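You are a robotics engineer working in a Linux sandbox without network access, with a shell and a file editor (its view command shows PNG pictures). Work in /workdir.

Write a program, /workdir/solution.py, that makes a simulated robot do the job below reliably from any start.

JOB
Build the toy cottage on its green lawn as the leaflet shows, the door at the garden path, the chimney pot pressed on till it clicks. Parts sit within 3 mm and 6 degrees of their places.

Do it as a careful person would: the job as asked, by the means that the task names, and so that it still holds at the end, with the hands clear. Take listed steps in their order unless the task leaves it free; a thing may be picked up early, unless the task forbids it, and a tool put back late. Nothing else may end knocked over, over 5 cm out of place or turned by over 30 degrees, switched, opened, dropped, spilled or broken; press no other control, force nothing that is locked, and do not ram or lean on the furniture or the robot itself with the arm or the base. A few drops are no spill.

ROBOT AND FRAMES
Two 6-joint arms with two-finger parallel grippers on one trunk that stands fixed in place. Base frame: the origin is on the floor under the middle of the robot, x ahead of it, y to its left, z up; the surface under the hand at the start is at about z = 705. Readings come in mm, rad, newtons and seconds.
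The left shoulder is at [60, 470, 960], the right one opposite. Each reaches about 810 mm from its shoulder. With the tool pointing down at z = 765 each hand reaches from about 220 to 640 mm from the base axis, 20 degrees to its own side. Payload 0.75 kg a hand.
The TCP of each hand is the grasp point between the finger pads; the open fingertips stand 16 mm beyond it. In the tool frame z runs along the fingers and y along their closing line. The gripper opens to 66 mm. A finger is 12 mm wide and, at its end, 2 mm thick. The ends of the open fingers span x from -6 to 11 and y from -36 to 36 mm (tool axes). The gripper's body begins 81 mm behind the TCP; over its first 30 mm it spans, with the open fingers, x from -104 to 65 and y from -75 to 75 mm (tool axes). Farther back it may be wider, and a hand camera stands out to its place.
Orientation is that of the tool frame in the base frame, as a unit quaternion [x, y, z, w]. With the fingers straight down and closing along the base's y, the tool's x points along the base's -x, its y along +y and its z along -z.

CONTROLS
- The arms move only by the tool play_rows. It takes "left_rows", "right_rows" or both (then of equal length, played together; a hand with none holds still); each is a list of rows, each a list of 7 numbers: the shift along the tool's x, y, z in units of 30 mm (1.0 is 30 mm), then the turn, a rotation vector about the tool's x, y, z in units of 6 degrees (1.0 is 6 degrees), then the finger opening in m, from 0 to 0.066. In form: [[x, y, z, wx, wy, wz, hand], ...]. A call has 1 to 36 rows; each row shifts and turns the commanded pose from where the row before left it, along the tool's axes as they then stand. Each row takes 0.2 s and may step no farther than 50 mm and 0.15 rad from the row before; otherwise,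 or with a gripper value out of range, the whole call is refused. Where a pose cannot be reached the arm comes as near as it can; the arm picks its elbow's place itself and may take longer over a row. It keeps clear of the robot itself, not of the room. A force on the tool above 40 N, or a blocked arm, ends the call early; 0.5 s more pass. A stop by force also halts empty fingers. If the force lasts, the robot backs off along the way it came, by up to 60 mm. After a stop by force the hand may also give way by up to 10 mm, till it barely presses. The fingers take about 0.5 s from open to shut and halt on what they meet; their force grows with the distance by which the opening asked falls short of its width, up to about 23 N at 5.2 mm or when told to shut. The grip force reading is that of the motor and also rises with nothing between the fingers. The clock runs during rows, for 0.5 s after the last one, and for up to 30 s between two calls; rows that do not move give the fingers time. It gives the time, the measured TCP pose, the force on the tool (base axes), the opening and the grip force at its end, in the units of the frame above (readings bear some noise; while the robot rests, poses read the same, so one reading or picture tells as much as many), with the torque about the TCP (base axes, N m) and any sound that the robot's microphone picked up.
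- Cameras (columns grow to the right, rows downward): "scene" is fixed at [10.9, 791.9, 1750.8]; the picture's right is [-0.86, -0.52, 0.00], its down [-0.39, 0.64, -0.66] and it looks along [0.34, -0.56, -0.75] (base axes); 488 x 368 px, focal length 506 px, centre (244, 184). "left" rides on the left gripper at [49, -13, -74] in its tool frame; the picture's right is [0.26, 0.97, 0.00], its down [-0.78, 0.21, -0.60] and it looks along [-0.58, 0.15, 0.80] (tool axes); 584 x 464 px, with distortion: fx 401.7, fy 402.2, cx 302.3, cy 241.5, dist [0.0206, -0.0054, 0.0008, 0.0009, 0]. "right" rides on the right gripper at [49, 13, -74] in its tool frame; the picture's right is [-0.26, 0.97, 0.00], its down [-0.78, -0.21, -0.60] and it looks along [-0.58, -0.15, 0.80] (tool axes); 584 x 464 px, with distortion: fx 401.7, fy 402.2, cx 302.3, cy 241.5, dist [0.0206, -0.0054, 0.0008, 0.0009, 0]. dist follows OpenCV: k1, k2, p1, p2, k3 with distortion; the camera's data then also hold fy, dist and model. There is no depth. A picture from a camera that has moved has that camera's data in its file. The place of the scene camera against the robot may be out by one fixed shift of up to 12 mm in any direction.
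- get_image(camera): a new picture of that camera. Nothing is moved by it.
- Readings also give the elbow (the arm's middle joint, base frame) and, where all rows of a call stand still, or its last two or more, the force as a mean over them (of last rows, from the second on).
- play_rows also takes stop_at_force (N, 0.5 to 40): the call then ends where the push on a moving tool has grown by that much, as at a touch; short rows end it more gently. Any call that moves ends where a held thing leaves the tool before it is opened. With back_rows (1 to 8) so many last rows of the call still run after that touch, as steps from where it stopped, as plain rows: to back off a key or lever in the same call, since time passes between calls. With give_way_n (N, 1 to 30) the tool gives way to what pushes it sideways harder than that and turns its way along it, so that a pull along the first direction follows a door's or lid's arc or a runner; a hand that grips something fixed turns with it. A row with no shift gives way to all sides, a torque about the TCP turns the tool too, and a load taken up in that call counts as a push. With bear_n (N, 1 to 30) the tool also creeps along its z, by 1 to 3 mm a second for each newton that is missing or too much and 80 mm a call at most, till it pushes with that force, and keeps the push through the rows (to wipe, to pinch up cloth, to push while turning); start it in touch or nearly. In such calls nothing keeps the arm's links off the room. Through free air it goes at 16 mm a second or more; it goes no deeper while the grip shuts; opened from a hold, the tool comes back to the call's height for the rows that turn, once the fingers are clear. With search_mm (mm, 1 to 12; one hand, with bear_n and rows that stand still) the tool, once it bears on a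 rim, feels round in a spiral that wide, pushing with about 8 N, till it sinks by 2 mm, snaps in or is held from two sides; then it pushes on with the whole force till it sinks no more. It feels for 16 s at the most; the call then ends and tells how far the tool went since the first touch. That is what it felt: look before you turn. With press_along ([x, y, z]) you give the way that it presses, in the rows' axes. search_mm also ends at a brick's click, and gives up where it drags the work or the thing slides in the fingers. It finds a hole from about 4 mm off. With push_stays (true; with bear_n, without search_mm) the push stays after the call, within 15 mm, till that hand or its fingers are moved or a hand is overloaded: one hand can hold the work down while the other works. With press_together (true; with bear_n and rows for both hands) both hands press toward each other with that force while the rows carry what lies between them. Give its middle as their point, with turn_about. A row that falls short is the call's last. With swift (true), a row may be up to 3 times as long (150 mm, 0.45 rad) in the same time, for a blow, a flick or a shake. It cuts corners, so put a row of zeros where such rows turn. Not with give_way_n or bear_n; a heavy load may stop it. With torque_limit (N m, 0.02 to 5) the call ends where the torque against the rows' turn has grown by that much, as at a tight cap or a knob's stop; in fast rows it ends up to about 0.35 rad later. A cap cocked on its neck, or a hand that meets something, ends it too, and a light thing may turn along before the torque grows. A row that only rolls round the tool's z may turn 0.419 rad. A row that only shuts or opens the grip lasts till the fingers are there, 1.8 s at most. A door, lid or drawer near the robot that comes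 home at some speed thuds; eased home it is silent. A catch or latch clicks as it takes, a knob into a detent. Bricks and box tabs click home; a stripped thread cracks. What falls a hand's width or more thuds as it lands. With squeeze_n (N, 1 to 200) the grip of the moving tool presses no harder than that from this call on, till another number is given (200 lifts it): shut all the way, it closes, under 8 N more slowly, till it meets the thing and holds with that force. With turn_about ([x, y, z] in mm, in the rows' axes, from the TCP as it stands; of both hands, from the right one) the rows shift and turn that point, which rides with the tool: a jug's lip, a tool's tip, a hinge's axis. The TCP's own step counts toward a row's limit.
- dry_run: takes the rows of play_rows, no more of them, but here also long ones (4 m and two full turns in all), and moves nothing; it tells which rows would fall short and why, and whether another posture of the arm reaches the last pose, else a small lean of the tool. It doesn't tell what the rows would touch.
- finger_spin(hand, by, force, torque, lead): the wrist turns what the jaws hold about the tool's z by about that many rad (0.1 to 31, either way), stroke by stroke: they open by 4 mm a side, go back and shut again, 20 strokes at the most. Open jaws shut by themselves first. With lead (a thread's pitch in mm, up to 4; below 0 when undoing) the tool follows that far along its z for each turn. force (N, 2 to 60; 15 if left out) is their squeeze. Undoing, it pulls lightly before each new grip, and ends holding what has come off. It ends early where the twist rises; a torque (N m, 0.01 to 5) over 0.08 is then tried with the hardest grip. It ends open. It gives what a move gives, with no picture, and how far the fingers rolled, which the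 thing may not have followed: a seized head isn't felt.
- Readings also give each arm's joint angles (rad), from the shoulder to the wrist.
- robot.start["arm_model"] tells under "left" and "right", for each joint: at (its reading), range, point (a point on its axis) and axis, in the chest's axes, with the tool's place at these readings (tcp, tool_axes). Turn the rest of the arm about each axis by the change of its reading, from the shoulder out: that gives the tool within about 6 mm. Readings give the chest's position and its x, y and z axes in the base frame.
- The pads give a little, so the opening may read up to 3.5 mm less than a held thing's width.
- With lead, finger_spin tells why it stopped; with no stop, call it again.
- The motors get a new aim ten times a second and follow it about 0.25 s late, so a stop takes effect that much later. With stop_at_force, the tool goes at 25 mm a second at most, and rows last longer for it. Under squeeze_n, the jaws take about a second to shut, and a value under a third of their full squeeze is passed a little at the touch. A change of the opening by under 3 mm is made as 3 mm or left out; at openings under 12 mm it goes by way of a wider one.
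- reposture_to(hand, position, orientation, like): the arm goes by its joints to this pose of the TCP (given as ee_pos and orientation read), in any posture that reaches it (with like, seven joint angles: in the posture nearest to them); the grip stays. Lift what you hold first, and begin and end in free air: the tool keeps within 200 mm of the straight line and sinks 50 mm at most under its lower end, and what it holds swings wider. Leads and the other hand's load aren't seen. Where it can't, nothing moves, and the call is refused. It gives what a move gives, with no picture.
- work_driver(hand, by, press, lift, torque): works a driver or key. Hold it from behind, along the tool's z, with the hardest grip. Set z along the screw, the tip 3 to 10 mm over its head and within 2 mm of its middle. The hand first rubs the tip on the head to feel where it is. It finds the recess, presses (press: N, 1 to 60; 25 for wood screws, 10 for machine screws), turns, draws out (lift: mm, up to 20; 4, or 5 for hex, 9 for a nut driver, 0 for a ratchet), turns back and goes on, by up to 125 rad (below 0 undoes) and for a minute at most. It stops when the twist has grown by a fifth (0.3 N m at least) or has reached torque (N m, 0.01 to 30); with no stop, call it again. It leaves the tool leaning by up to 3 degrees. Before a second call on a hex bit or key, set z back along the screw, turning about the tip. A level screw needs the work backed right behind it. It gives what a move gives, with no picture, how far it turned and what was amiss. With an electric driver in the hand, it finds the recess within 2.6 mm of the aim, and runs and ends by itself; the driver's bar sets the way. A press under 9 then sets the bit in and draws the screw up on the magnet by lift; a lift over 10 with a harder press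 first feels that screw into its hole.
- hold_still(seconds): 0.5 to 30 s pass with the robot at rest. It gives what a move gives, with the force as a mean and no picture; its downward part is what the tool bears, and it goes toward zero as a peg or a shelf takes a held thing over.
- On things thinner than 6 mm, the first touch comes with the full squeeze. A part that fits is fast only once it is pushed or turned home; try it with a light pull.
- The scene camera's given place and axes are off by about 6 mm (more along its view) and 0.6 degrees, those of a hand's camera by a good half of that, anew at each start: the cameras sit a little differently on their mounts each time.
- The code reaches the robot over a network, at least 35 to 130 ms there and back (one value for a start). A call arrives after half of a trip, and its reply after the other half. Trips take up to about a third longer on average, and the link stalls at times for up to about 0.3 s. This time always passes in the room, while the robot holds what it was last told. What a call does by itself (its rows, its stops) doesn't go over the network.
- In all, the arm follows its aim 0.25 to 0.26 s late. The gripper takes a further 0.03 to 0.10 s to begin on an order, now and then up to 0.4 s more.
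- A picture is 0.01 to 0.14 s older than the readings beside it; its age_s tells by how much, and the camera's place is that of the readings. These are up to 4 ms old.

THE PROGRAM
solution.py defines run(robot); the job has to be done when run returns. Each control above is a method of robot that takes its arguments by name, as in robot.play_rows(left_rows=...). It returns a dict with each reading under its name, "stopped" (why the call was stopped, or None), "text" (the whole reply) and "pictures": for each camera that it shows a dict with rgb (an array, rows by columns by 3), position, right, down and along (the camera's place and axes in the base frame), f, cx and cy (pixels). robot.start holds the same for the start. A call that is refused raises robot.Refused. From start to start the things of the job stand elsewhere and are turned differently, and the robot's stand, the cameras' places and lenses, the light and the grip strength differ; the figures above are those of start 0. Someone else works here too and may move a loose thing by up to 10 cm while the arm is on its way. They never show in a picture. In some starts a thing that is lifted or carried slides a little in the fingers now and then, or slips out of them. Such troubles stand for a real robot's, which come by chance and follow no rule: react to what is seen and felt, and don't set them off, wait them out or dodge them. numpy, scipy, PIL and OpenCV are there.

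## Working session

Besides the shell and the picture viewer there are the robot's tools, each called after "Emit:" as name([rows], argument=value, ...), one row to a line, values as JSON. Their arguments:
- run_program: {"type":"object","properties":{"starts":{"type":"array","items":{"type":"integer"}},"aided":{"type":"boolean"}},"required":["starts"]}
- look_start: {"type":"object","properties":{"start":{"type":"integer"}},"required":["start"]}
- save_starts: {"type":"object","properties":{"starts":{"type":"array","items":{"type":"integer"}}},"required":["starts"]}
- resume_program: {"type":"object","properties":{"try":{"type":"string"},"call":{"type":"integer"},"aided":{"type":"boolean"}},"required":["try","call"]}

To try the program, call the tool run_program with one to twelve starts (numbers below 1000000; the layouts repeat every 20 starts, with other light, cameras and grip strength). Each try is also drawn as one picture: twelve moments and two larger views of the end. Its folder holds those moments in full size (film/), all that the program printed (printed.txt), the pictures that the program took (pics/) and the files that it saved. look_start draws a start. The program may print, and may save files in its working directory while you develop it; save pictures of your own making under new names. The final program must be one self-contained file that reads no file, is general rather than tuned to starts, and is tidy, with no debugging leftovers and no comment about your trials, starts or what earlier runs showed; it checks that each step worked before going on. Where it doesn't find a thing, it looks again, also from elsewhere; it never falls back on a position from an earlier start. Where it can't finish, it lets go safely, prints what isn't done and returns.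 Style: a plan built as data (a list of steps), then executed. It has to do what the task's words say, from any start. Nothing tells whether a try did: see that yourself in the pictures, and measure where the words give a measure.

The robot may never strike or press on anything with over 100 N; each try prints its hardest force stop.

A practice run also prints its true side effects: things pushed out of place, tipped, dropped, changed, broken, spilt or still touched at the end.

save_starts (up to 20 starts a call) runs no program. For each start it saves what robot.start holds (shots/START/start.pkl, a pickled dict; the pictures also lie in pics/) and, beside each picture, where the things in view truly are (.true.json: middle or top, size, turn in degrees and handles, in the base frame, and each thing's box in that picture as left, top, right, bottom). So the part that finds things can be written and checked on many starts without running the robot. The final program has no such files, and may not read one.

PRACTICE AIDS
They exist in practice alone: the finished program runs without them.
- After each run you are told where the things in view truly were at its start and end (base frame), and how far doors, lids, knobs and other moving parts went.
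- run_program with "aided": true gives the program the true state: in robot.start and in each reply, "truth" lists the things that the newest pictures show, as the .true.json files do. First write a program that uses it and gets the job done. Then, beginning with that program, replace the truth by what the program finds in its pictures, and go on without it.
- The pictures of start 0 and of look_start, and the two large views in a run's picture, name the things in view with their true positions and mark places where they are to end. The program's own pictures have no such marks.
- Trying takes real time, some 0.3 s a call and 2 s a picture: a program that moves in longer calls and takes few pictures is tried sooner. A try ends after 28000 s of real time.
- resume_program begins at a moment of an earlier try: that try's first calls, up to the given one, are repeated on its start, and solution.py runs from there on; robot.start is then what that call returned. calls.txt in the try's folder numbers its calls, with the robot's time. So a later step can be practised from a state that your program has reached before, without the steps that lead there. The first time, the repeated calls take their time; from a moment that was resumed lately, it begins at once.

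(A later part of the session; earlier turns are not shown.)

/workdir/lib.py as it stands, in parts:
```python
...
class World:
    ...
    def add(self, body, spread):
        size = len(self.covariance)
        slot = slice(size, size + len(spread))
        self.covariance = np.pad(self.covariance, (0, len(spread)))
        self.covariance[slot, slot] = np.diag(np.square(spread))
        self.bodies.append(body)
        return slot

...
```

View /workdir/v/m1.png

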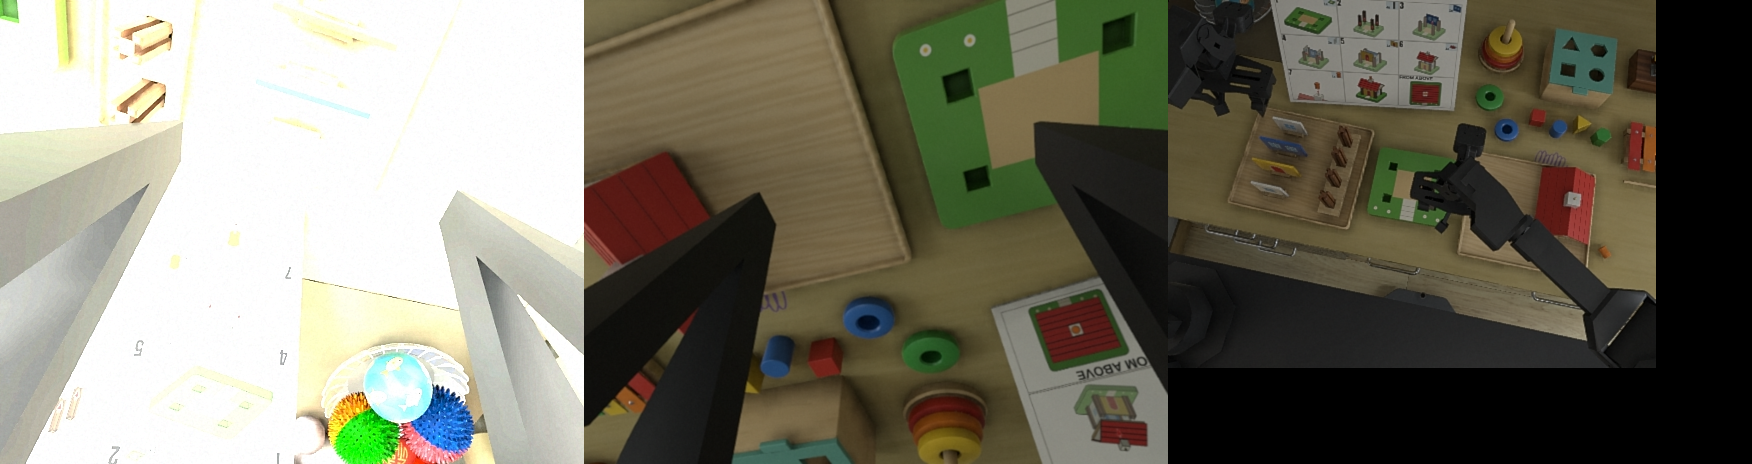

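Emit:
save_starts(starts=[20015,20035,20055,20075,20095,20115,20135,20155,20175,20195,20215,20235,20255,20275,20295,20315,20335,20355,20375,20395])

```text
shots/20015: start.pkl, pics/000_scene.true.json, pics/000_right.true.json, pics/000_left.true.json
shots/20035: start.pkl, pics/000_scene.true.json, pics/000_right.true.json, pics/000_left.true.json
shots/20055: start.pkl, pics/000_scene.true.json, pics/000_right.true.json, pics/000_left.true.json
shots/20075: start.pkl, pics/000_scene.true.json, pics/000_right.true.json, pics/000_left.true.json
shots/20095: start.pkl, pics/000_scene.true.json, pics/000_right.true.json, pics/000_left.true.json
shots/20115: start.pkl, pics/000_scene.true.json, pics/000_right.true.json, pics/000_left.true.json
shots/20135: start.pkl, pics/000_scene.true.json, pics/000_right.true.json, pics/000_left.true.json
shots/20155: start.pkl, pics/000_scene.true.json, pics/000_right.true.json, pics/000_left.true.json
shots/20175: start.pkl, pics/000_scene.true.json, pics/000_right.true.json, pics/000_left.true.json
shots/20195: start.pkl, pics/000_scene.true.json, pics/000_right.true.json, pics/000_left.true.json
shots/20215: start.pkl, pics/000_scene.true.json, pics/000_right.true.json, pics/000_left.true.json
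shots/20235: start.pkl, pics/000_scene.true.json, pics/000_right.true.json, pics/000_left.true.json
shots/20255: start.pkl, pics/000_scene.true.json, pics/000_right.true.json, pics/000_left.true.json
shots/20275: start.pkl, pics/000_scene.true.json, pics/000_right.true.json, pics/000_left.true.json
shots/20295: start.pkl, pics/000_scene.true.json, pics/000_right.true.json, pics/000_left.true.json
shots/20315: start.pkl, pics/000_scene.true.json, pics/000_right.true.json, pics/000_left.true.json
shots/20335: start.pkl, pics/000_scene.true.json, pics/000_right.true.json, pics/000_left.true.json
shots/20355: start.pkl, pics/000_scene.true.json, pics/000_right.true.json, pics/000_left.true.json
shots/20375: start.pkl, pics/000_scene.true.json, pics/000_right.true.json, pics/000_left.true.json
shots/20395: start.pkl, pics/000_scene.true.json, pics/000_right.true.json, pics/000_left.true.json
```

Emit:
save_starts(starts=[21000,21001,21002,21003,21004,21005,21006,21007,21008,21009,21010,21011,21012,21013,21014,21015,21016,21017,21018,21019])

```text
shots/21000: start.pkl, pics/000_scene.true.json, pics/000_right.true.json, pics/000_left.true.json
shots/21001: start.pkl, pics/000_scene.true.json, pics/000_right.true.json, pics/000_left.true.json
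shots/21002: start.pkl, pics/000_scene.true.json, pics/000_right.true.json, pics/000_left.true.json
shots/21003: start.pkl, pics/000_scene.true.json, pics/000_right.true.json, pics/000_left.true.json
shots/21004: start.pkl, pics/000_scene.true.json, pics/000_right.true.json, pics/000_left.true.json
shots/21005: start.pkl, pics/000_scene.true.json, pics/000_right.true.json, pics/000_left.true.json
shots/21006: start.pkl, pics/000_scene.true.json, pics/000_right.true.json, pics/000_left.true.json
shots/21007: start.pkl, pics/000_scene.true.json, pics/000_right.true.json, pics/000_left.true.json
shots/21008: start.pkl, pics/000_scene.true.json, pics/000_right.true.json, pics/000_left.true.json
shots/21009: start.pkl, pics/000_scene.true.json, pics/000_right.true.json, pics/000_left.true.json
shots/21010: start.pkl, pics/000_scene.true.json, pics/000_right.true.json, pics/000_left.true.json
shots/21011: start.pkl, pics/000_scene.true.json, pics/000_right.true.json, pics/000_left.true.json
shots/21012: start.pkl, pics/000_scene.true.json, pics/000_right.true.json, pics/000_left.true.json
shots/21013: start.pkl, pics/000_scene.true.json, pics/000_right.true.json, pics/000_left.true.json
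shots/21014: start.pkl, pics/000_scene.true.json, pics/000_right.true.json, pics/000_left.true.json
shots/21015: start.pkl, pics/000_scene.true.json, pics/000_right.true.json, pics/000_left.true.json
shots/21016: start.pkl, pics/000_scene.true.json, pics/000_right.true.json, pics/000_left.true.json
shots/21017: start.pkl, pics/000_scene.true.json, pics/000_right.true.json, pics/000_left.true.json
shots/21018: start.pkl, pics/000_scene.true.json, pics/000_right.true.json, pics/000_left.true.json
shots/21019: start.pkl, pics/000_scene.true.json, pics/000_right.true.json, pics/000_left.true.json
```

Emit:
save_starts(starts=[21020,21021,21022,21023,21024,21025,21026,21027,21028,21029,21030,21031,21032,21033,21034,21035,21036,21037,21038,21039])

```text
shots/21020: start.pkl, pics/000_scene.true.json, pics/000_right.true.json, pics/000_left.true.json
shots/21021: start.pkl, pics/000_scene.true.json, pics/000_right.true.json, pics/000_left.true.json
shots/21022: start.pkl, pics/000_scene.true.json, pics/000_right.true.json, pics/000_left.true.json
shots/21023: start.pkl, pics/000_scene.true.json, pics/000_right.true.json, pics/000_left.true.json
shots/21024: start.pkl, pics/000_scene.true.json, pics/000_right.true.json, pics/000_left.true.json
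shots/21025: start.pkl, pics/000_scene.true.json, pics/000_right.true.json, pics/000_left.true.json
shots/21026: start.pkl, pics/000_scene.true.json, pics/000_right.true.json, pics/000_left.true.json
shots/21027: start.pkl, pics/000_scene.true.json, pics/000_right.true.json, pics/000_left.true.json
shots/21028: start.pkl, pics/000_scene.true.json, pics/000_right.true.json, pics/000_left.true.json
shots/21029: start.pkl, pics/000_scene.true.json, pics/000_right.true.json, pics/000_left.true.json
shots/21030: start.pkl, pics/000_scene.true.json, pics/000_right.true.json, pics/000_left.true.json
shots/21031: start.pkl, pics/000_scene.true.json, pics/000_right.true.json, pics/000_left.true.json
shots/21032: start.pkl, pics/000_scene.true.json, pics/000_right.true.json, pics/000_left.true.json
shots/21033: start.pkl, pics/000_scene.true.json, pics/000_right.true.json, pics/000_left.true.json
shots/21034: start.pkl, pics/000_scene.true.json, pics/000_right.true.json, pics/000_left.true.json
shots/21035: start.pkl, pics/000_scene.true.json, pics/000_right.true.json, pics/000_left.true.json
shots/21036: start.pkl, pics/000_scene.true.json, pics/000_right.true.json, pics/000_left.true.json
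shots/21037: start.pkl, pics/000_scene.true.json, pics/000_right.true.json, pics/000_left.true.json
shots/21038: start.pkl, pics/000_scene.true.json, pics/000_right.true.json, pics/000_left.true.json
shots/21039: start.pkl, pics/000_scene.true.json, pics/000_right.true.json, pics/000_left.true.json
```

Emit:
save_starts(starts=[21040,21041,21042,21043,21044,21045,21046,21047,21048,21049,21050,21051,21052,21053,21054,21055,21056,21057,21058,21059])

```text
shots/21040: start.pkl, pics/000_scene.true.json, pics/000_right.true.json, pics/000_left.true.json
shots/21041: start.pkl, pics/000_scene.true.json, pics/000_right.true.json, pics/000_left.true.json
shots/21042: start.pkl, pics/000_scene.true.json, pics/000_right.true.json, pics/000_left.true.json
shots/21043: start.pkl, pics/000_scene.true.json, pics/000_right.true.json, pics/000_left.true.json
shots/21044: start.pkl, pics/000_scene.true.json, pics/000_right.true.json, pics/000_left.true.json
shots/21045: start.pkl, pics/000_scene.true.json, pics/000_right.true.json, pics/000_left.true.json
shots/21046: start.pkl, pics/000_scene.true.json, pics/000_right.true.json, pics/000_left.true.json
shots/21047: start.pkl, pics/000_scene.true.json, pics/000_right.true.json, pics/000_left.true.json
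shots/21048: start.pkl, pics/000_scene.true.json, pics/000_right.true.json, pics/000_left.true.json
shots/21049: start.pkl, pics/000_scene.true.json, pics/000_right.true.json, pics/000_left.true.json
shots/21050: start.pkl, pics/000_scene.true.json, pics/000_right.true.json, pics/000_left.true.json
shots/21051: start.pkl, pics/000_scene.true.json, pics/000_right.true.json, pics/000_left.true.json
shots/21052: start.pkl, pics/000_scene.true.json, pics/000_right.true.json, pics/000_left.true.json
shots/21053: start.pkl, pics/000_scene.true.json, pics/000_right.true.json, pics/000_left.true.json
shots/21054: start.pkl, pics/000_scene.true.json, pics/000_right.true.json, pics/000_left.true.json
shots/21055: start.pkl, pics/000_scene.true.json, pics/000_right.true.json, pics/000_left.true.json
shots/21056: start.pkl, pics/000_scene.true.json, pics/000_right.true.json, pics/000_left.true.json
shots/21057: start.pkl, pics/000_scene.true.json, pics/000_right.true.json, pics/000_left.true.json
shots/21058: start.pkl, pics/000_scene.true.json, pics/000_right.true.json, pics/000_left.true.json
shots/21059: start.pkl, pics/000_scene.true.json, pics/000_right.true.json, pics/000_left.true.json
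```

Emit:
save_starts(starts=[21060,21061,21062,21063,21064,21065,21066,21067,21068,21069,21070,21071,21072,21073,21074,21075,21076,21077,21078,21079])

```text
shots/21060: start.pkl, pics/000_scene.true.json, pics/000_right.true.json, pics/000_left.true.json
shots/21061: start.pkl, pics/000_scene.true.json, pics/000_right.true.json, pics/000_left.true.json
shots/21062: start.pkl, pics/000_scene.true.json, pics/000_right.true.json, pics/000_left.true.json
shots/21063: start.pkl, pics/000_scene.true.json, pics/000_right.true.json, pics/000_left.true.json
shots/21064: start.pkl, pics/000_scene.true.json, pics/000_right.true.json, pics/000_left.true.json
shots/21065: start.pkl, pics/000_scene.true.json, pics/000_right.true.json, pics/000_left.true.json
shots/21066: start.pkl, pics/000_scene.true.json, pics/000_right.true.json, pics/000_left.true.json
shots/21067: start.pkl, pics/000_scene.true.json, pics/000_right.true.json, pics/000_left.true.json
shots/21068: start.pkl, pics/000_scene.true.json, pics/000_right.true.json, pics/000_left.true.json
shots/21069: start.pkl, pics/000_scene.true.json, pics/000_right.true.json, pics/000_left.true.json
shots/21070: start.pkl, pics/000_scene.true.json, pics/000_right.true.json, pics/000_left.true.json
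shots/21071: start.pkl, pics/000_scene.true.json, pics/000_right.true.json, pics/000_left.true.json
shots/21072: start.pkl, pics/000_scene.true.json, pics/000_right.true.json, pics/000_left.true.json
shots/21073: start.pkl, pics/000_scene.true.json, pics/000_right.true.json, pics/000_left.true.json
shots/21074: start.pkl, pics/000_scene.true.json, pics/000_right.true.json, pics/000_left.true.json
shots/21075: start.pkl, pics/000_scene.true.json, pics/000_right.true.json, pics/000_left.true.json
shots/21076: start.pkl, pics/000_scene.true.json, pics/000_right.true.json, pics/000_left.true.json
shots/21077: start.pkl, pics/000_scene.true.json, pics/000_right.true.json, pics/000_left.true.json
shots/21078: start.pkl, pics/000_scene.true.json, pics/000_right.true.json, pics/000_left.true.json
shots/21079: start.pkl, pics/000_scene.true.json, pics/000_right.true.json, pics/000_left.true.json
```

```bash
cd /workdir && cat > t95.py <<'EOF'
from PIL import Image
import glob, numpy as np, json
np.set_printoptions(suppress=True)
rows=[]
seen=set()
for d in sorted(glob.glob('shots/*'))+sorted(glob.glob('runs/*')):
    n=d.split('start')[-1].split('/')[-1]
    if n in seen: continue
    r=[]
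    for c in ('left','right','scene'):
        try: a=np.array(Image.open(f'{d}/pics/000_{c}.png').convert('RGB'))
        except Exception: break
        r+= [np.median(a), (a.max(2)>=250).mean()]
    if len(r)==6: rows.append((d,r)); seen.add(n)
print(len(rows))
R=np.array([r for _,r in rows])
print(np.percentile(R,[0,1,5,50,95,99,100],axis=0).round(2))
for k in (0,2,4):
    print('cam',k)
    for d,r in sorted(rows,key=lambda x:-x[1][k])[:4]: print(d,np.round(r,2))
EOF
python3 t95.py
```

```text
281
[[ 40.     0.    48.     0.    39.     0.  ]
 [ 45.4    0.    52.6    0.    40.     0.  ]
 [ 47.     0.    56.     0.    43.     0.  ]
 [ 57.     0.    67.     0.    57.     0.  ]
 [ 69.     0.    78.     0.    72.     0.  ]
 [ 77.     0.    81.2    0.    87.2    0.  ]
 [254.     0.72  88.     0.   102.     0.12]]
cam 0
shots/8015 [254.     0.72  68.     0.    60.     0.  ]
runs/028_start51 [82.  0. 65.  0. 52.  0.]
shots/21031 [81.  0. 59.  0. 48.  0.]
shots/7009 [76.  0. 73.  0. 70.  0.]
cam 2
runs/027_start47 [54.  0. 88.  0. 62.  0.]
runs/028_start50 [61.  0. 84.  0. 52.  0.]
runs/067_start8017 [59.  0. 82.  0. 68.  0.]
runs/067_start8014 [53.  0. 81.  0. 46.  0.]
cam 4
runs/048_start6000 [ 52.     0.    66.     0.   102.     0.12]
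shots/6 [60.  0. 58.  0. 90.  0.]
shots/21025 [54.  0. 70.  0. 88.  0.]
runs/066_start7026 [52.  0. 65.  0. 87.  0.]
```

View /workdir/runs/067_start8017/film.png

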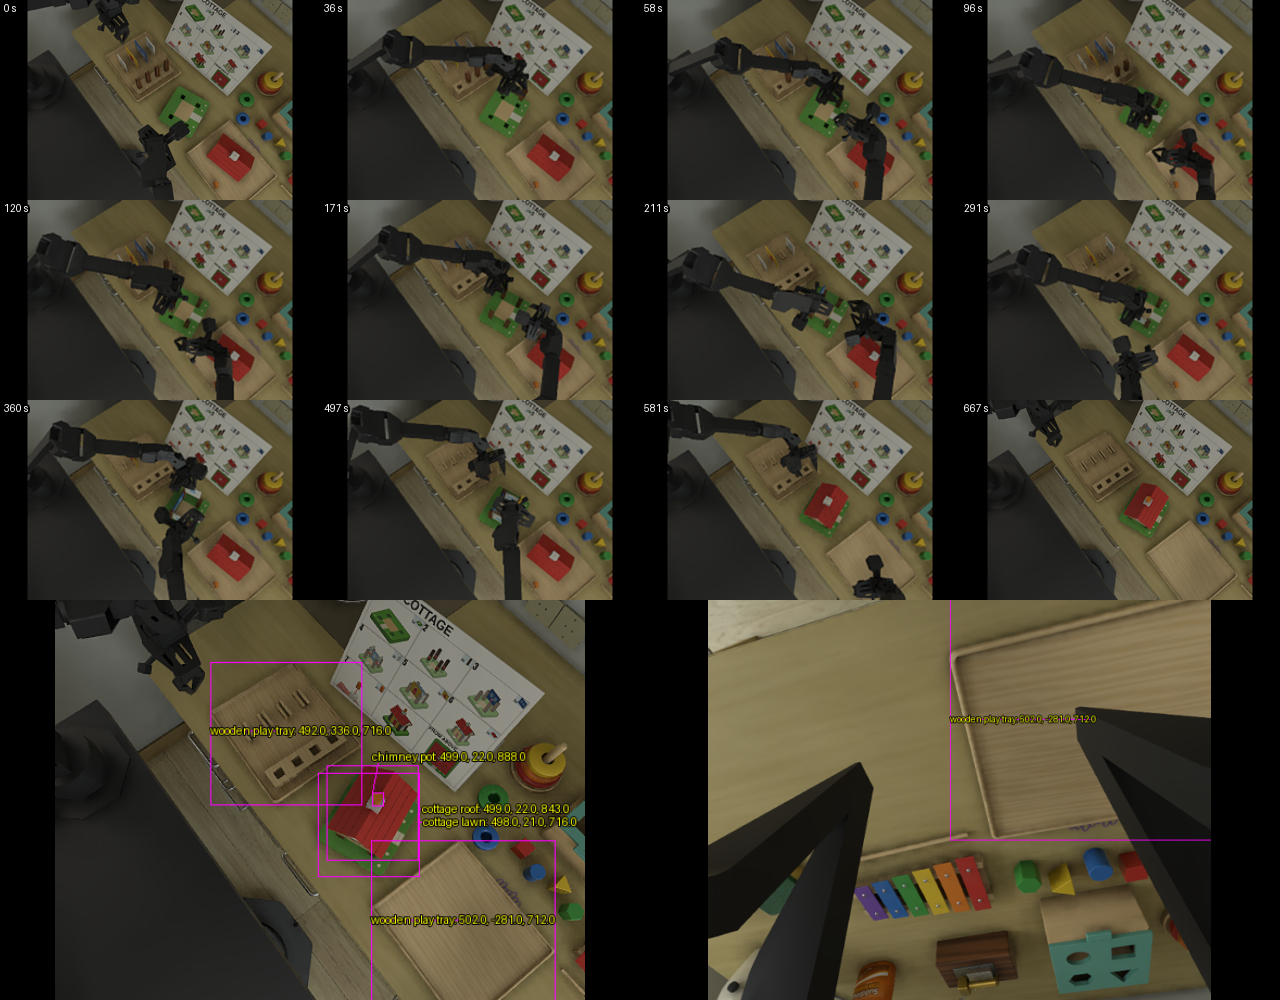

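```bash
cd /workdir && cp solution.py old/final_k.py && md5sum solution.py && ls runs/067_start8018 && ls runs/067_start8018/pics | tail -5
```

```text
aec08aa4b0d73ff5e85ac6b15312da6b  solution.py
calls.txt
film
film.png
pics
printed.txt
solution.py
516_right.png
523_left.json
523_left.png
524_right.json
524_right.png
```

Emit:
run_program(starts=[8021,8022,8023,8024,8025,8026,8027,8028,8029,8030,8035,8037])

```text
start 8021: the program ran to its end; ended at 650 s after 600 calls; force stops 0; side effects: none; picture: runs/074_start8021/film.png
truly, at the start (base frame, mm): cottage lawn middle [355.0, 85.0, 716.0], turned -83.0 degrees; grooved corner post middle [253.0, 271.0, 760.0], turned -93.0 degrees; grooved corner post middle [305.0, 268.0, 760.0], turned -93.0 degrees; grooved corner post middle [357.0, 266.0, 760.0], turned -93.0 degrees; grooved corner post middle [409.0, 263.0, 760.0], turned -93.0 degrees; cottage blue window panel middle [365.0, 406.0, 748.0], turned -93.0 degrees; cottage short side panel middle [257.0, 411.0, 748.0], turned -93.0 degrees; cottage short side panel middle [419.0, 403.0, 748.0], turned -93.0 degrees; cottage yellow door panel middle [311.0, 408.0, 748.0], turned -93.0 degrees; cottage roof middle [305.0, -269.0, 752.0], turned 138.0 degrees; chimney pot middle [347.0, -426.0, 714.0], turned 89.0 degrees; wooden play tray middle [335.0, 362.0, 716.0], turned -93.0 degrees; wooden play tray middle [314.0, -242.0, 712.0], turned -88.0 degrees; blue stacking ring middle [535.0, -170.0, 714.0], turned -90.0 degrees; leaflet middle [655.0, 186.0, 838.0], turned -87.0 degrees; green stacking ring middle [615.0, -115.0, 714.0], turned -90.0 degrees
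truly, at the end (base frame, mm): cottage lawn middle [355.0, 85.0, 716.0], turned -83.0 degrees; grooved corner post middle [321.0, 25.0, 761.0], turned -83.0 degrees; grooved corner post middle [308.0, 134.0, 761.0], turned -83.0 degrees; grooved corner post middle [388.0, 144.0, 761.0], turned -83.0 degrees; cottage short side panel middle [348.0, 139.0, 764.0], turned -173.0 degrees; cottage yellow door panel middle [315.0, 79.0, 764.0], turned -83.0 degrees; cottage roof middle [354.0, 83.0, 843.0], turned 97.0 degrees; chimney pot middle [354.0, 83.0, 888.0], turned -125.0 degrees; wooden play tray middle [335.0, 362.0, 716.0], turned -93.0 degrees; wooden play tray middle [314.0, -242.0, 712.0], turned -88.0 degrees; green hexagon block middle [558.0, -399.0, 724.0], turned -39.0 degrees; blue cylinder block middle [558.0, -293.0, 724.0], turned -73.0 degrees; yellow triangle block middle [585.0, -343.0, 724.0], turned -56.0 degrees; glockenspiel mallet middle [462.0, -570.0, 713.0], turned -90.0 degrees; toy glockenspiel middle [550.0, -570.0, 718.0], turned -90.0 degrees; red cube block middle [580.0, -240.0, 721.0], turned -90.0 degrees
pot: the pot is caught
pot: the pot is caught
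The cottage is built.

start 8022: the program ran to its end; ended at 526 s after 496 calls; force stops 0; side effects: none; picture: runs/074_start8022/film.png
truly, at the start (base frame, mm): cottage lawn middle [418.0, 55.0, 716.0], turned -87.0 degrees; grooved corner post middle [306.0, 228.0, 760.0], turned -90.0 degrees; grooved corner post middle [358.0, 228.0, 760.0], turned -90.0 degrees; grooved corner post middle [410.0, 228.0, 760.0], turned -90.0 degrees; grooved corner post middle [462.0, 228.0, 760.0], turned -90.0 degrees; cottage blue window panel middle [411.0, 368.0, 748.0], turned -90.0 degrees; cottage short side panel middle [303.0, 368.0, 748.0], turned -90.0 degrees; cottage short side panel middle [465.0, 368.0, 748.0], turned -90.0 degrees; cottage yellow door panel middle [357.0, 368.0, 748.0], turned -90.0 degrees; cottage roof middle [419.0, -165.0, 752.0], turned -176.0 degrees; chimney pot middle [372.0, -451.0, 714.0], turned 171.0 degrees; wooden play tray middle [384.0, 323.0, 716.0], turned -90.0 degrees; leaflet middle [649.0, 187.0, 838.0], turned -95.0 degrees; wooden play tray middle [379.0, -239.0, 712.0], turned -87.0 degrees; blue stacking ring middle [585.0, -170.0, 714.0], turned -90.0 degrees; left birch drawer middle [381.0, 44.0, 591.0], slid to 0.0 (shut 0.0, open 304.0)
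truly, at the end (base frame, mm): cottage lawn middle [418.0, 55.0, 716.0], turned -87.0 degrees; grooved corner post middle [381.0, -2.0, 761.0], turned -86.0 degrees; grooved corner post middle [374.0, 108.0, 761.0], turned -86.0 degrees; grooved corner post middle [454.0, 113.0, 761.0], turned -86.0 degrees; cottage short side panel middle [414.0, 111.0, 764.0], turned -176.0 degrees; cottage yellow door panel middle [378.0, 53.0, 764.0], turned -86.0 degrees; cottage roof middle [417.0, 55.0, 843.0], turned -86.0 degrees; chimney pot middle [417.0, 55.0, 888.0], turned -82.0 degrees; wooden play tray middle [384.0, 324.0, 716.0], turned -90.0 degrees; wooden play tray middle [379.0, -239.0, 712.0], turned -87.0 degrees; green hexagon block middle [608.0, -399.0, 724.0], turned -39.0 degrees; glockenspiel mallet middle [512.0, -570.0, 713.0], turned -90.0 degrees; blue cylinder block middle [608.0, -293.0, 724.0], turned -73.0 degrees; yellow triangle block middle [635.0, -343.0, 724.0], turned -56.0 degrees; middle birch drawer middle [381.0, -378.0, 591.0], slid to 0.0 (shut 0.0, open 304.0); toy glockenspiel middle [600.0, -570.0, 718.0], turned -90.0 degrees
truly, parts that move: left birch drawer slides from 0 (shut) to 304 (open) mm: 0 at the start, 0 to 0 on the way, 0 at the end; top grey drawer slides from 0 (shut) to 296 (open) mm: 0 at the start, 0 to 0 on the way, 0 at the end; middle birch drawer slides from 0 (shut) to 304 (open) mm: 0 at the start, 0 to 0 on the way, 0 at the end
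The cottage is built.

start 8023: the program ran to its end; ended at 521 s after 483 calls; force stops 0; side effects: none; picture: runs/074_start8023/film.png
truly, at the start (base frame, mm): cottage lawn middle [401.0, 100.0, 716.0], turned -112.0 degrees; grooved corner post middle [351.0, 310.0, 760.0], turned -93.0 degrees; grooved corner post middle [403.0, 307.0, 760.0], turned -93.0 degrees; grooved corner post middle [455.0, 305.0, 760.0], turned -93.0 degrees; grooved corner post middle [507.0, 302.0, 760.0], turned -93.0 degrees; cottage blue window panel middle [463.0, 444.0, 748.0], turned -93.0 degrees; cottage short side panel middle [355.0, 450.0, 748.0], turned -93.0 degrees; cottage short side panel middle [516.0, 442.0, 748.0], turned -93.0 degrees; cottage yellow door panel middle [409.0, 447.0, 748.0], turned -93.0 degrees; cottage roof middle [463.0, -226.0, 752.0], turned -109.0 degrees; chimney pot middle [331.0, -260.0, 720.0], turned -129.0 degrees; wooden play tray middle [433.0, 401.0, 716.0], turned -93.0 degrees; wooden play tray middle [423.0, -208.0, 712.0], turned -92.0 degrees; leaflet middle [689.0, 240.0, 838.0], turned -90.0 degrees; left birch drawer middle [431.0, 94.0, 591.0], slid to 0.0 (shut 0.0, open 304.0); top grey drawer middle [424.0, 536.0, 567.0], slid to 0.0 (shut 0.0, open 296.0)
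truly, at the end (base frame, mm): cottage lawn middle [401.0, 100.0, 716.0], turned -112.0 degrees; grooved corner post middle [417.0, 34.0, 761.0], turned -112.0 degrees; grooved corner post middle [343.0, 64.0, 760.0], turned -112.0 degrees; grooved corner post middle [458.0, 136.0, 761.0], turned -112.0 degrees; grooved corner post middle [384.0, 166.0, 761.0], turned -112.0 degrees; cottage short side panel middle [379.0, 48.0, 764.0], turned 158.0 degrees; cottage short side panel middle [421.0, 151.0, 764.0], turned 158.0 degrees; cottage yellow door panel middle [363.0, 114.0, 764.0], turned -112.0 degrees; cottage roof middle [400.0, 100.0, 843.0], turned 68.0 degrees; chimney pot middle [400.0, 100.0, 888.0], turned -111.0 degrees; wooden play tray middle [433.0, 401.0, 716.0], turned -93.0 degrees; wooden play tray middle [423.0, -208.0, 712.0], turned -92.0 degrees; glockenspiel mallet middle [562.0, -520.0, 713.0], turned -90.0 degrees; green hexagon block middle [658.0, -349.0, 724.0], turned -39.0 degrees; middle birch drawer middle [431.0, -328.0, 591.0], slid to 0.0 (shut 0.0, open 304.0); leaflet middle [689.0, 240.0, 838.0], turned -90.0 degrees
truly, parts that move: left birch drawer slides from 0 (shut) to 304 (open) mm: 0 at the start, 0 to 0 on the way, 0 at the end; top grey drawer slides from 0 (shut) to 296 (open) mm: 0 at the start, 0 to 0 on the way, 0 at the end; middle birch drawer slides from 0 (shut) to 304 (open) mm: 0 at the start, 0 to 0 on the way, 0 at the end
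The cottage is built.

start 8024: the program ran to its end; ended at 543 s after 518 calls; force stops 0; side effects: none; picture: runs/074_start8024/film.png
truly, at the start (base frame, mm): cottage lawn middle [346.0, -18.0, 716.0], turned 109.0 degrees; grooved corner post middle [297.0, 200.0, 760.0], turned -95.0 degrees; grooved corner post middle [349.0, 196.0, 760.0], turned -95.0 degrees; grooved corner post middle [401.0, 192.0, 760.0], turned -95.0 degrees; grooved corner post middle [452.0, 188.0, 760.0], turned -95.0 degrees; cottage blue window panel middle [413.0, 331.0, 748.0], turned -95.0 degrees; cottage short side panel middle [305.0, 340.0, 748.0], turned -95.0 degrees; cottage short side panel middle [467.0, 327.0, 748.0], turned -95.0 degrees; cottage yellow door panel middle [359.0, 336.0, 748.0], turned -95.0 degrees; cottage roof middle [415.0, -283.0, 752.0], turned -79.0 degrees; chimney pot middle [298.0, -302.0, 720.0], turned -56.0 degrees; wooden play tray middle [382.0, 289.0, 716.0], turned -95.0 degrees; wooden play tray middle [394.0, -307.0, 712.0], turned -93.0 degrees; blue stacking ring middle [585.0, -220.0, 714.0], turned -90.0 degrees; left birch drawer middle [381.0, -6.0, 591.0], slid to 0.0 (shut 0.0, open 304.0); leaflet middle [693.0, 143.0, 838.0], turned -86.0 degrees
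truly, at the end (base frame, mm): cottage lawn middle [346.0, -18.0, 716.0], turned 109.0 degrees; grooved corner post middle [402.0, -57.0, 760.0], turned 19.0 degrees; grooved corner post middle [290.0, 20.0, 760.0], turned -160.0 degrees; grooved corner post middle [365.0, 47.0, 760.0], turned -71.0 degrees; cottage short side panel middle [328.0, 34.0, 764.0], turned -161.0 degrees; cottage roof middle [346.0, -18.0, 843.0], turned -71.0 degrees; chimney pot middle [346.0, -18.0, 888.0], turned -31.0 degrees; wooden play tray middle [394.0, -307.0, 712.0], turned -93.0 degrees; wooden play tray middle [382.0, 289.0, 716.0], turned -95.0 degrees; green hexagon block middle [608.0, -449.0, 724.0], turned -39.0 degrees; blue cylinder block middle [608.0, -343.0, 724.0], turned -73.0 degrees; yellow triangle block middle [635.0, -393.0, 724.0], turned -56.0 degrees; middle birch drawer middle [381.0, -428.0, 591.0], slid to 0.0 (shut 0.0, open 304.0); red cube block middle [630.0, -290.0, 721.0], turned -90.0 degrees; blue stacking ring middle [585.0, -220.0, 714.0], turned -90.0 degrees; glockenspiel mallet middle [512.0, -620.0, 713.0], turned -90.0 degrees
truly, parts that move: left birch drawer slides from 0 (shut) to 304 (open) mm: 0 at the start, 0 to 0 on the way, 0 at the end; top grey drawer slides from 0 (shut) to 296 (open) mm: 0 at the start, 0 to 0 on the way, 0 at the end; middle birch drawer slides from 0 (shut) to 304 (open) mm: 0 at the start, 0 to 0 on the way, 0 at the end
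The cottage is built.

start 8025: the program ran to its end; ended at 493 s after 470 calls; force stops 0; side effects: none; picture: runs/074_start8025/film.png
truly, at the start (base frame, mm): cottage lawn middle [352.0, 27.0, 716.0], turned 75.0 degrees; grooved corner post middle [251.0, 263.0, 760.0], turned -94.0 degrees; grooved corner post middle [302.0, 259.0, 760.0], turned -94.0 degrees; grooved corner post middle [354.0, 256.0, 760.0], turned -94.0 degrees; grooved corner post middle [406.0, 253.0, 760.0], turned -94.0 degrees; cottage blue window panel middle [365.0, 396.0, 748.0], turned -94.0 degrees; cottage short side panel middle [257.0, 403.0, 748.0], turned -94.0 degrees; cottage short side panel middle [418.0, 392.0, 748.0], turned -94.0 degrees; cottage yellow door panel middle [311.0, 399.0, 748.0], turned -94.0 degrees; cottage roof middle [396.0, -246.0, 752.0], turned 89.0 degrees; chimney pot middle [248.0, -243.0, 720.0], turned 165.0 degrees; wooden play tray middle [335.0, 353.0, 716.0], turned -94.0 degrees; wooden play tray middle [343.0, -258.0, 712.0], turned -91.0 degrees; blue stacking ring middle [535.0, -170.0, 714.0], turned -90.0 degrees; leaflet middle [654.0, 187.0, 838.0], turned -100.0 degrees; green stacking ring middle [615.0, -115.0, 714.0], turned -90.0 degrees
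truly, at the end (base frame, mm): cottage lawn middle [352.0, 27.0, 716.0], turned 75.0 degrees; grooved corner post middle [300.0, -16.0, 760.0], turned -105.0 degrees; grooved corner post middle [405.0, 69.0, 760.0], turned -104.0 degrees; grooved corner post middle [328.0, 90.0, 760.0], turned -105.0 degrees; cottage blue window panel middle [314.0, 37.0, 764.0], turned -105.0 degrees; cottage short side panel middle [367.0, 79.0, 764.0], turned 165.0 degrees; cottage roof middle [352.0, 27.0, 843.0], turned 75.0 degrees; chimney pot middle [352.0, 27.0, 888.0], turned 169.0 degrees; wooden play tray middle [334.0, 353.0, 716.0], turned -94.0 degrees; wooden play tray middle [343.0, -258.0, 712.0], turned -91.0 degrees; green hexagon block middle [558.0, -399.0, 724.0], turned -39.0 degrees; blue cylinder block middle [558.0, -293.0, 724.0], turned -73.0 degrees; yellow triangle block middle [585.0, -343.0, 724.0], turned -56.0 degrees; glockenspiel mallet middle [462.0, -570.0, 713.0], turned -90.0 degrees; toy glockenspiel middle [550.0, -570.0, 718.0], turned -90.0 degrees; red cube block middle [580.0, -240.0, 721.0], turned -90.0 degrees
truly, parts that move: shape sorter lid turns from 0 (shut) to 115 (open) degrees: -0 at the start, -0 to -0 on the way, -0 at the end
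The cottage is built.

start 8026: the program ran to its end; ended at 535 s after 514 calls; force stops 0; side effects: none; picture: runs/074_start8026/film.png
truly, at the start (base frame, mm): cottage lawn middle [421.0, 34.0, 716.0], turned -32.0 degrees; grooved corner post middle [307.0, 276.0, 760.0], turned -94.0 degrees; grooved corner post middle [358.0, 273.0, 760.0], turned -94.0 degrees; grooved corner post middle [410.0, 269.0, 760.0], turned -94.0 degrees; grooved corner post middle [462.0, 266.0, 760.0], turned -94.0 degrees; cottage blue window panel middle [421.0, 409.0, 748.0], turned -94.0 degrees; cottage short side panel middle [313.0, 416.0, 748.0], turned -94.0 degrees; cottage short side panel middle [475.0, 405.0, 748.0], turned -94.0 degrees; cottage yellow door panel middle [367.0, 413.0, 748.0], turned -94.0 degrees; cottage roof middle [375.0, -228.0, 752.0], turned -153.0 degrees; chimney pot middle [325.0, -386.0, 720.0], turned 51.0 degrees; wooden play tray middle [391.0, 366.0, 716.0], turned -94.0 degrees; wooden play tray middle [364.0, -270.0, 712.0], turned -89.0 degrees; left birch drawer middle [381.0, 44.0, 591.0], slid to 0.0 (shut 0.0, open 304.0); leaflet middle [675.0, 182.0, 838.0], turned -85.0 degrees; blue stacking ring middle [585.0, -170.0, 714.0], turned -90.0 degrees
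truly, at the end (base frame, mm): cottage lawn middle [421.0, 34.0, 716.0], turned -32.0 degrees; grooved corner post middle [489.0, 38.0, 761.0], turned 148.0 degrees; grooved corner post middle [353.0, 30.0, 761.0], turned -122.0 degrees; grooved corner post middle [396.0, 97.0, 761.0], turned -122.0 degrees; cottage blue window panel middle [442.0, 68.0, 764.0], turned 148.0 degrees; cottage short side panel middle [375.0, 64.0, 764.0], turned -122.0 degrees; cottage roof middle [420.0, 35.0, 843.0], turned -32.0 degrees; chimney pot middle [420.0, 35.0, 888.0], turned 173.0 degrees; wooden play tray middle [391.0, 366.0, 716.0], turned -94.0 degrees; wooden play tray middle [365.0, -270.0, 712.0], turned -89.0 degrees; green hexagon block middle [608.0, -399.0, 724.0], turned -39.0 degrees; glockenspiel mallet middle [512.0, -570.0, 713.0], turned -90.0 degrees; blue cylinder block middle [608.0, -293.0, 724.0], turned -73.0 degrees; yellow triangle block middle [635.0, -343.0, 724.0], turned -56.0 degrees; middle birch drawer middle [381.0, -378.0, 591.0], slid to 0.0 (shut 0.0, open 304.0); toy glockenspiel middle [600.0, -570.0, 718.0], turned -90.0 degrees
truly, parts that move: left birch drawer slides from 0 (shut) to 304 (open) mm: 0 at the start, 0 to 0 on the way, 0 at the end; top grey drawer slides from 0 (shut) to 296 (open) mm: 0 at the start, 0 to 0 on the way, 0 at the end; middle birch drawer slides from 0 (shut) to 304 (open) mm: 0 at the start, 0 to 0 on the way, 0 at the end
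The cottage is built.

start 8027: the program ran to its end; ended at 493 s after 488 calls; force stops 0; side effects: none; picture: runs/074_start8027/film.png
truly, at the start (base frame, mm): cottage lawn middle [441.0, 143.0, 716.0], turned 77.0 degrees; grooved corner post middle [341.0, 379.0, 760.0], turned -100.0 degrees; grooved corner post middle [392.0, 369.0, 760.0], turned -100.0 degrees; grooved corner post middle [443.0, 360.0, 760.0], turned -100.0 degrees; grooved corner post middle [494.0, 351.0, 760.0], turned -100.0 degrees; cottage blue window panel middle [469.0, 498.0, 748.0], turned -100.0 degrees; cottage short side panel middle [363.0, 517.0, 748.0], turned -100.0 degrees; cottage short side panel middle [523.0, 488.0, 748.0], turned -100.0 degrees; cottage yellow door panel middle [416.0, 507.0, 748.0], turned -100.0 degrees; cottage roof middle [418.0, -139.0, 752.0], turned -63.0 degrees; chimney pot middle [443.0, -340.0, 715.0], turned -23.0 degrees; glockenspiel mallet middle [562.0, -470.0, 713.0], turned -90.0 degrees; sponge middle [585.0, -685.0, 721.0]; wooden play tray middle [435.0, 458.0, 716.0], turned -100.0 degrees; toy glockenspiel middle [650.0, -470.0, 718.0], turned -90.0 degrees; dial middle [585.0, -860.0, 753.0], turned to 0.0 degrees (shut 0.0, open 355.0)
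truly, at the end (base frame, mm): cottage lawn middle [441.0, 143.0, 716.0], turned 77.0 degrees; grooved corner post middle [468.0, 81.0, 760.0], turned -103.0 degrees; grooved corner post middle [390.0, 98.0, 760.0], turned -103.0 degrees; grooved corner post middle [493.0, 188.0, 760.0], turned -103.0 degrees; grooved corner post middle [414.0, 206.0, 760.0], turned -103.0 degrees; cottage blue window panel middle [403.0, 153.0, 764.0], turned -103.0 degrees; cottage short side panel middle [429.0, 90.0, 764.0], turned 167.0 degrees; cottage short side panel middle [454.0, 197.0, 764.0], turned 167.0 degrees; cottage yellow door panel middle [481.0, 135.0, 764.0], turned -103.0 degrees; cottage roof middle [441.0, 144.0, 843.0], turned -103.0 degrees; chimney pot middle [441.0, 144.0, 888.0], turned -93.0 degrees; wooden play tray middle [433.0, 459.0, 716.0], turned -101.0 degrees; glockenspiel mallet middle [562.0, -470.0, 713.0], turned -90.0 degrees; wooden play tray middle [435.0, -150.0, 712.0], turned -90.0 degrees; toy glockenspiel middle [650.0, -470.0, 718.0], turned -90.0 degrees; green hexagon block middle [658.0, -299.0, 724.0], turned -39.0 degrees
truly, parts that move: dial turns from 0 (shut) to 355 (open) degrees: 0 at the start, 0 to 0 on the way, 0 at the end; middle birch drawer slides from 0 (shut) to 304 (open) mm: 0 at the start, 0 to 0 on the way, 0 at the end; left birch drawer slides from 0 (shut) to 304 (open) mm: 0 at the start, 0 to 0 on the way, 0 at the end; top grey drawer slides from 0 (shut) to 296 (open) mm: 0 at the start, 0 to 0 on the way, 0 at the end
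The cottage is built.

start 8028: the program ran to its end; ended at 530 s after 479 calls; force stops 0; side effects: none; picture: runs/074_start8028/film.png
truly, at the start (base frame, mm): cottage lawn middle [484.0, 81.0, 716.0], turned -7.0 degrees; grooved corner post middle [407.0, 285.0, 760.0], turned -90.0 degrees; grooved corner post middle [459.0, 285.0, 760.0], turned -90.0 degrees; grooved corner post middle [511.0, 285.0, 760.0], turned -90.0 degrees; grooved corner post middle [563.0, 285.0, 760.0], turned -90.0 degrees; cottage blue window panel middle [512.0, 425.0, 748.0], turned -90.0 degrees; cottage short side panel middle [404.0, 425.0, 748.0], turned -90.0 degrees; cottage short side panel middle [566.0, 425.0, 748.0], turned -90.0 degrees; cottage yellow door panel middle [458.0, 425.0, 748.0], turned -90.0 degrees; cottage roof middle [488.0, -182.0, 752.0], turned -71.0 degrees; chimney pot middle [393.0, -326.0, 720.0], turned 128.0 degrees; wooden play tray middle [485.0, 380.0, 716.0], turned -90.0 degrees; wooden play tray middle [470.0, -208.0, 712.0], turned -85.0 degrees
truly, at the end (base frame, mm): cottage lawn middle [484.0, 81.0, 716.0], turned -7.0 degrees; grooved corner post middle [435.0, 128.0, 761.0], turned -98.0 degrees; grooved corner post middle [544.0, 113.0, 761.0], turned -98.0 degrees; cottage blue window panel middle [490.0, 120.0, 764.0], turned 172.0 degrees; cottage roof middle [485.0, 80.0, 843.0], turned -8.0 degrees; chimney pot middle [485.0, 80.0, 888.0], turned -147.0 degrees; wooden play tray middle [485.0, 380.0, 716.0], turned -90.0 degrees; wooden play tray middle [470.0, -208.0, 712.0], turned -85.0 degrees; glockenspiel mallet middle [612.0, -520.0, 713.0], turned -90.0 degrees
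truly, parts that move: top grey drawer slides from 0 (shut) to 296 (open) mm: 0 at the start, 0 to 0 on the way, 0 at the end; middle birch drawer slides from 0 (shut) to 304 (open) mm: 0 at the start, 0 to 0 on the way, 0 at the end; left birch drawer slides from 0 (shut) to 304 (open) mm: 0 at the start, 0 to 0 on the way, 0 at the end
The cottage is built.

start 8029: the program ran to its end; ended at 534 s after 526 calls; force stops 0; side effects: none; picture: runs/074_start8029/film.png
truly, at the start (base frame, mm): cottage lawn middle [520.0, -3.0, 716.0], turned -77.0 degrees; grooved corner post middle [417.0, 200.0, 760.0], turned -86.0 degrees; grooved corner post middle [469.0, 203.0, 760.0], turned -86.0 degrees; grooved corner post middle [521.0, 207.0, 760.0], turned -86.0 degrees; grooved corner post middle [573.0, 210.0, 760.0], turned -86.0 degrees; cottage blue window panel middle [513.0, 346.0, 748.0], turned -86.0 degrees; cottage short side panel middle [405.0, 339.0, 748.0], turned -86.0 degrees; cottage short side panel middle [566.0, 350.0, 748.0], turned -86.0 degrees; cottage yellow door panel middle [459.0, 343.0, 748.0], turned -86.0 degrees; cottage roof middle [438.0, -252.0, 752.0], turned 12.0 degrees; chimney pot middle [436.0, -489.0, 715.0], turned -118.0 degrees; wooden play tray middle [489.0, 300.0, 716.0], turned -86.0 degrees; leaflet middle [805.0, 140.0, 838.0], turned -95.0 degrees; top grey drawer middle [474.0, 436.0, 567.0], slid to 0.0 (shut 0.0, open 296.0); wooden play tray middle [473.0, -297.0, 712.0], turned -87.0 degrees
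truly, at the end (base frame, mm): cottage lawn middle [520.0, -3.0, 716.0], turned -77.0 degrees; grooved corner post middle [493.0, -66.0, 761.0], turned -77.0 degrees; grooved corner post middle [468.0, 41.0, 760.0], turned -77.0 degrees; grooved corner post middle [547.0, 59.0, 761.0], turned -77.0 degrees; cottage short side panel middle [507.0, 50.0, 764.0], turned -167.0 degrees; cottage yellow door panel middle [481.0, -12.0, 764.0], turned -77.0 degrees; cottage roof middle [520.0, -3.0, 843.0], turned 103.0 degrees; chimney pot middle [520.0, -3.0, 888.0], turned 115.0 degrees; wooden play tray middle [473.0, -297.0, 712.0], turned -87.0 degrees; wooden play tray middle [488.0, 300.0, 716.0], turned -86.0 degrees; middle birch drawer middle [481.0, -428.0, 591.0], slid to 0.0 (shut 0.0, open 304.0)
truly, parts that move: top grey drawer slides from 0 (shut) to 296 (open) mm: 0 at the start, 0 to 0 on the way, 0 at the end; middle birch drawer slides from 0 (shut) to 304 (open) mm: 0 at the start, 0 to 0 on the way, 0 at the end; left birch drawer slides from 0 (shut) to 304 (open) mm: 0 at the start, 0 to 0 on the way, 0 at the end
pot: the pot is not where it was
The cottage is built.

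start 8030: the program ran to its end; ended at 512 s after 504 calls; force stops 0; side effects: none; picture: runs/074_start8030/film.png
truly, at the start (base frame, mm): cottage lawn middle [439.0, 127.0, 716.0], turned -158.0 degrees; grooved corner post middle [362.0, 322.0, 760.0], turned -89.0 degrees; grooved corner post middle [414.0, 323.0, 760.0], turned -89.0 degrees; grooved corner post middle [466.0, 324.0, 760.0], turned -89.0 degrees; grooved corner post middle [518.0, 325.0, 760.0], turned -89.0 degrees; cottage blue window panel middle [464.0, 464.0, 748.0], turned -89.0 degrees; cottage short side panel middle [356.0, 462.0, 748.0], turned -89.0 degrees; cottage short side panel middle [518.0, 465.0, 748.0], turned -89.0 degrees; cottage yellow door panel middle [410.0, 463.0, 748.0], turned -89.0 degrees; cottage roof middle [452.0, -139.0, 752.0], turned 54.0 degrees; chimney pot middle [442.0, -289.0, 720.0], turned -90.0 degrees; wooden play tray middle [438.0, 419.0, 716.0], turned -89.0 degrees; wooden play tray middle [455.0, -166.0, 712.0], turned -90.0 degrees
truly, at the end (base frame, mm): cottage lawn middle [439.0, 127.0, 716.0], turned -158.0 degrees; grooved corner post middle [404.0, 69.0, 761.0], turned -68.0 degrees; grooved corner post middle [506.0, 111.0, 761.0], turned -68.0 degrees; grooved corner post middle [373.0, 143.0, 760.0], turned -158.0 degrees; grooved corner post middle [475.0, 185.0, 761.0], turned -68.0 degrees; cottage short side panel middle [388.0, 106.0, 764.0], turned -68.0 degrees; cottage short side panel middle [490.0, 148.0, 764.0], turned -68.0 degrees; cottage yellow door panel middle [424.0, 164.0, 764.0], turned -158.0 degrees; cottage roof middle [440.0, 128.0, 843.0], turned 22.0 degrees;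 chimney pot middle [440.0, 128.0, 888.0], turned 35.0 degrees; wooden play tray middle [438.0, 419.0, 716.0], turned -89.0 degrees; glockenspiel mallet middle [562.0, -470.0, 713.0], turned -90.0 degrees; wooden play tray middle [455.0, -166.0, 712.0], turned -90.0 degrees; toy glockenspiel middle [650.0, -470.0, 718.0], turned -90.0 degrees; green hexagon block middle [658.0, -299.0, 724.0], turned -39.0 degrees
truly, parts that move: left birch drawer slides from 0 (shut) to 304 (open) mm: 0 at the start, 0 to 0 on the way, 0 at the end
blue panel: the blue panel has missed a groove
pot: the pot is not where it was
The cottage is built.

start 8035: the program ran to its end; ended at 511 s after 506 calls; force stops 0; side effects: none; picture: runs/074_start8035/film.png
truly, at the start (base frame, mm): cottage lawn middle [443.0, 81.0, 716.0], turned -89.0 degrees; grooved corner post middle [363.0, 262.0, 760.0], turned -91.0 degrees; grooved corner post middle [415.0, 261.0, 760.0], turned -91.0 degrees; grooved corner post middle [467.0, 260.0, 760.0], turned -91.0 degrees; grooved corner post middle [519.0, 259.0, 760.0], turned -91.0 degrees; cottage blue window panel middle [471.0, 400.0, 748.0], turned -91.0 degrees; cottage short side panel middle [363.0, 402.0, 748.0], turned -91.0 degrees; cottage short side panel middle [525.0, 399.0, 748.0], turned -91.0 degrees; cottage yellow door panel middle [417.0, 401.0, 748.0], turned -91.0 degrees; cottage roof middle [470.0, -282.0, 752.0], turned 179.0 degrees; chimney pot middle [379.0, -387.0, 714.0], turned 142.0 degrees; wooden play tray middle [443.0, 356.0, 716.0], turned -91.0 degrees; wooden play tray middle [435.0, -200.0, 712.0], turned -90.0 degrees; left birch drawer middle [431.0, 94.0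, 591.0], slid to 0.0 (shut 0.0, open 304.0); blue stacking ring middle [635.0, -120.0, 714.0], turned -90.0 degrees; leaflet middle [729.0, 239.0, 838.0], turned -82.0 degrees
truly, at the end (base frame, mm): cottage lawn middle [443.0, 81.0, 716.0], turned -89.0 degrees; grooved corner post middle [404.0, 25.0, 761.0], turned -88.0 degrees; grooved corner post middle [401.0, 135.0, 761.0], turned -89.0 degrees; grooved corner post middle [481.0, 137.0, 761.0], turned -88.0 degrees; cottage short side panel middle [441.0, 136.0, 764.0], turned -179.0 degrees; cottage yellow door panel middle [403.0, 80.0, 764.0], turned -88.0 degrees; cottage roof middle [441.0, 82.0, 843.0], turned -88.0 degrees; chimney pot middle [441.0, 82.0, 888.0], turned -103.0 degrees; wooden play tray middle [442.0, 356.0, 716.0], turned -91.0 degrees; wooden play tray middle [435.0, -201.0, 712.0], turned -90.0 degrees; glockenspiel mallet middle [562.0, -520.0, 713.0], turned -90.0 degrees; green hexagon block middle [658.0, -349.0, 724.0], turned -39.0 degrees; middle birch drawer middle [431.0, -328.0, 591.0], slid to 0.0 (shut 0.0, open 304.0); toy glockenspiel middle [650.0, -520.0, 718.0], turned -90.0 degrees
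truly, parts that move: left birch drawer slides from 0 (shut) to 304 (open) mm: 0 at the start, 0 to 0 on the way, 0 at the end; top grey drawer slides from 0 (shut) to 296 (open) mm: 0 at the start, 0 to 0 on the way, 0 at the end; middle birch drawer slides from 0 (shut) to 304 (open) mm: 0 at the start, 0 to 0 on the way, 0 at the end
blue panel: the blue panel has not gone in
The cottage is built.

start 8037: the program ran to its end; ended at 636 s after 577 calls; force stops 0; side effects: none; picture: runs/074_start8037/film.png
truly, at the start (base frame, mm): cottage lawn middle [498.0, 21.0, 716.0], turned 20.0 degrees; grooved corner post middle [409.0, 245.0, 760.0], turned -93.0 degrees; grooved corner post middle [461.0, 242.0, 760.0], turned -93.0 degrees; grooved corner post middle [513.0, 240.0, 760.0], turned -93.0 degrees; grooved corner post middle [565.0, 237.0, 760.0], turned -93.0 degrees; cottage blue window panel middle [521.0, 379.0, 748.0], turned -93.0 degrees; cottage short side panel middle [413.0, 385.0, 748.0], turned -93.0 degrees; cottage short side panel middle [575.0, 377.0, 748.0], turned -93.0 degrees; cottage yellow door panel middle [467.0, 382.0, 748.0], turned -93.0 degrees; cottage roof middle [522.0, -257.0, 752.0], turned -78.0 degrees; chimney pot middle [398.0, -301.0, 720.0], turned 60.0 degrees; wooden play tray middle [492.0, 336.0, 716.0], turned -93.0 degrees; wooden play tray middle [501.0, -281.0, 712.0], turned -92.0 degrees; leaflet middle [782.0, 172.0, 838.0], turned -84.0 degrees; blue stacking ring middle [685.0, -170.0, 714.0], turned -90.0 degrees; left birch drawer middle [481.0, 44.0, 591.0], slid to 0.0 (shut 0.0, open 304.0)
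truly, at the end (base frame, mm): cottage lawn middle [498.0, 21.0, 716.0], turned 20.0 degrees; grooved corner post middle [461.0, -35.0, 761.0], turned 21.0 degrees; grooved corner post middle [433.0, 40.0, 760.0], turned -69.0 degrees; cottage short side panel middle [447.0, 2.0, 764.0], turned -70.0 degrees; cottage roof middle [499.0, 22.0, 843.0], turned 21.0 degrees; chimney pot middle [499.0, 22.0, 888.0], turned -93.0 degrees; wooden play tray middle [491.0, 336.0, 716.0], turned -93.0 degrees; wooden play tray middle [501.0, -281.0, 712.0], turned -92.0 degrees; middle birch drawer middle [481.0, -378.0, 591.0], slid to 0.0 (shut 0.0, open 304.0)
truly, parts that move: left birch drawer slides from 0 (shut) to 304 (open) mm: 0 at the start, 0 to 0 on the way, 0 at the end; top grey drawer slides from 0 (shut) to 296 (open) mm: 0 at the start, 0 to 0 on the way, 0 at the end; middle birch drawer slides from 0 (shut) to 304 (open) mm: 0 at the start, 0 to 0 on the way, 0 at the end
roof: the right arm was stopped: stopped in row 7 (right hand): the held thing left the tool; the commanded pose is now the measured one
The cottage is built.
```

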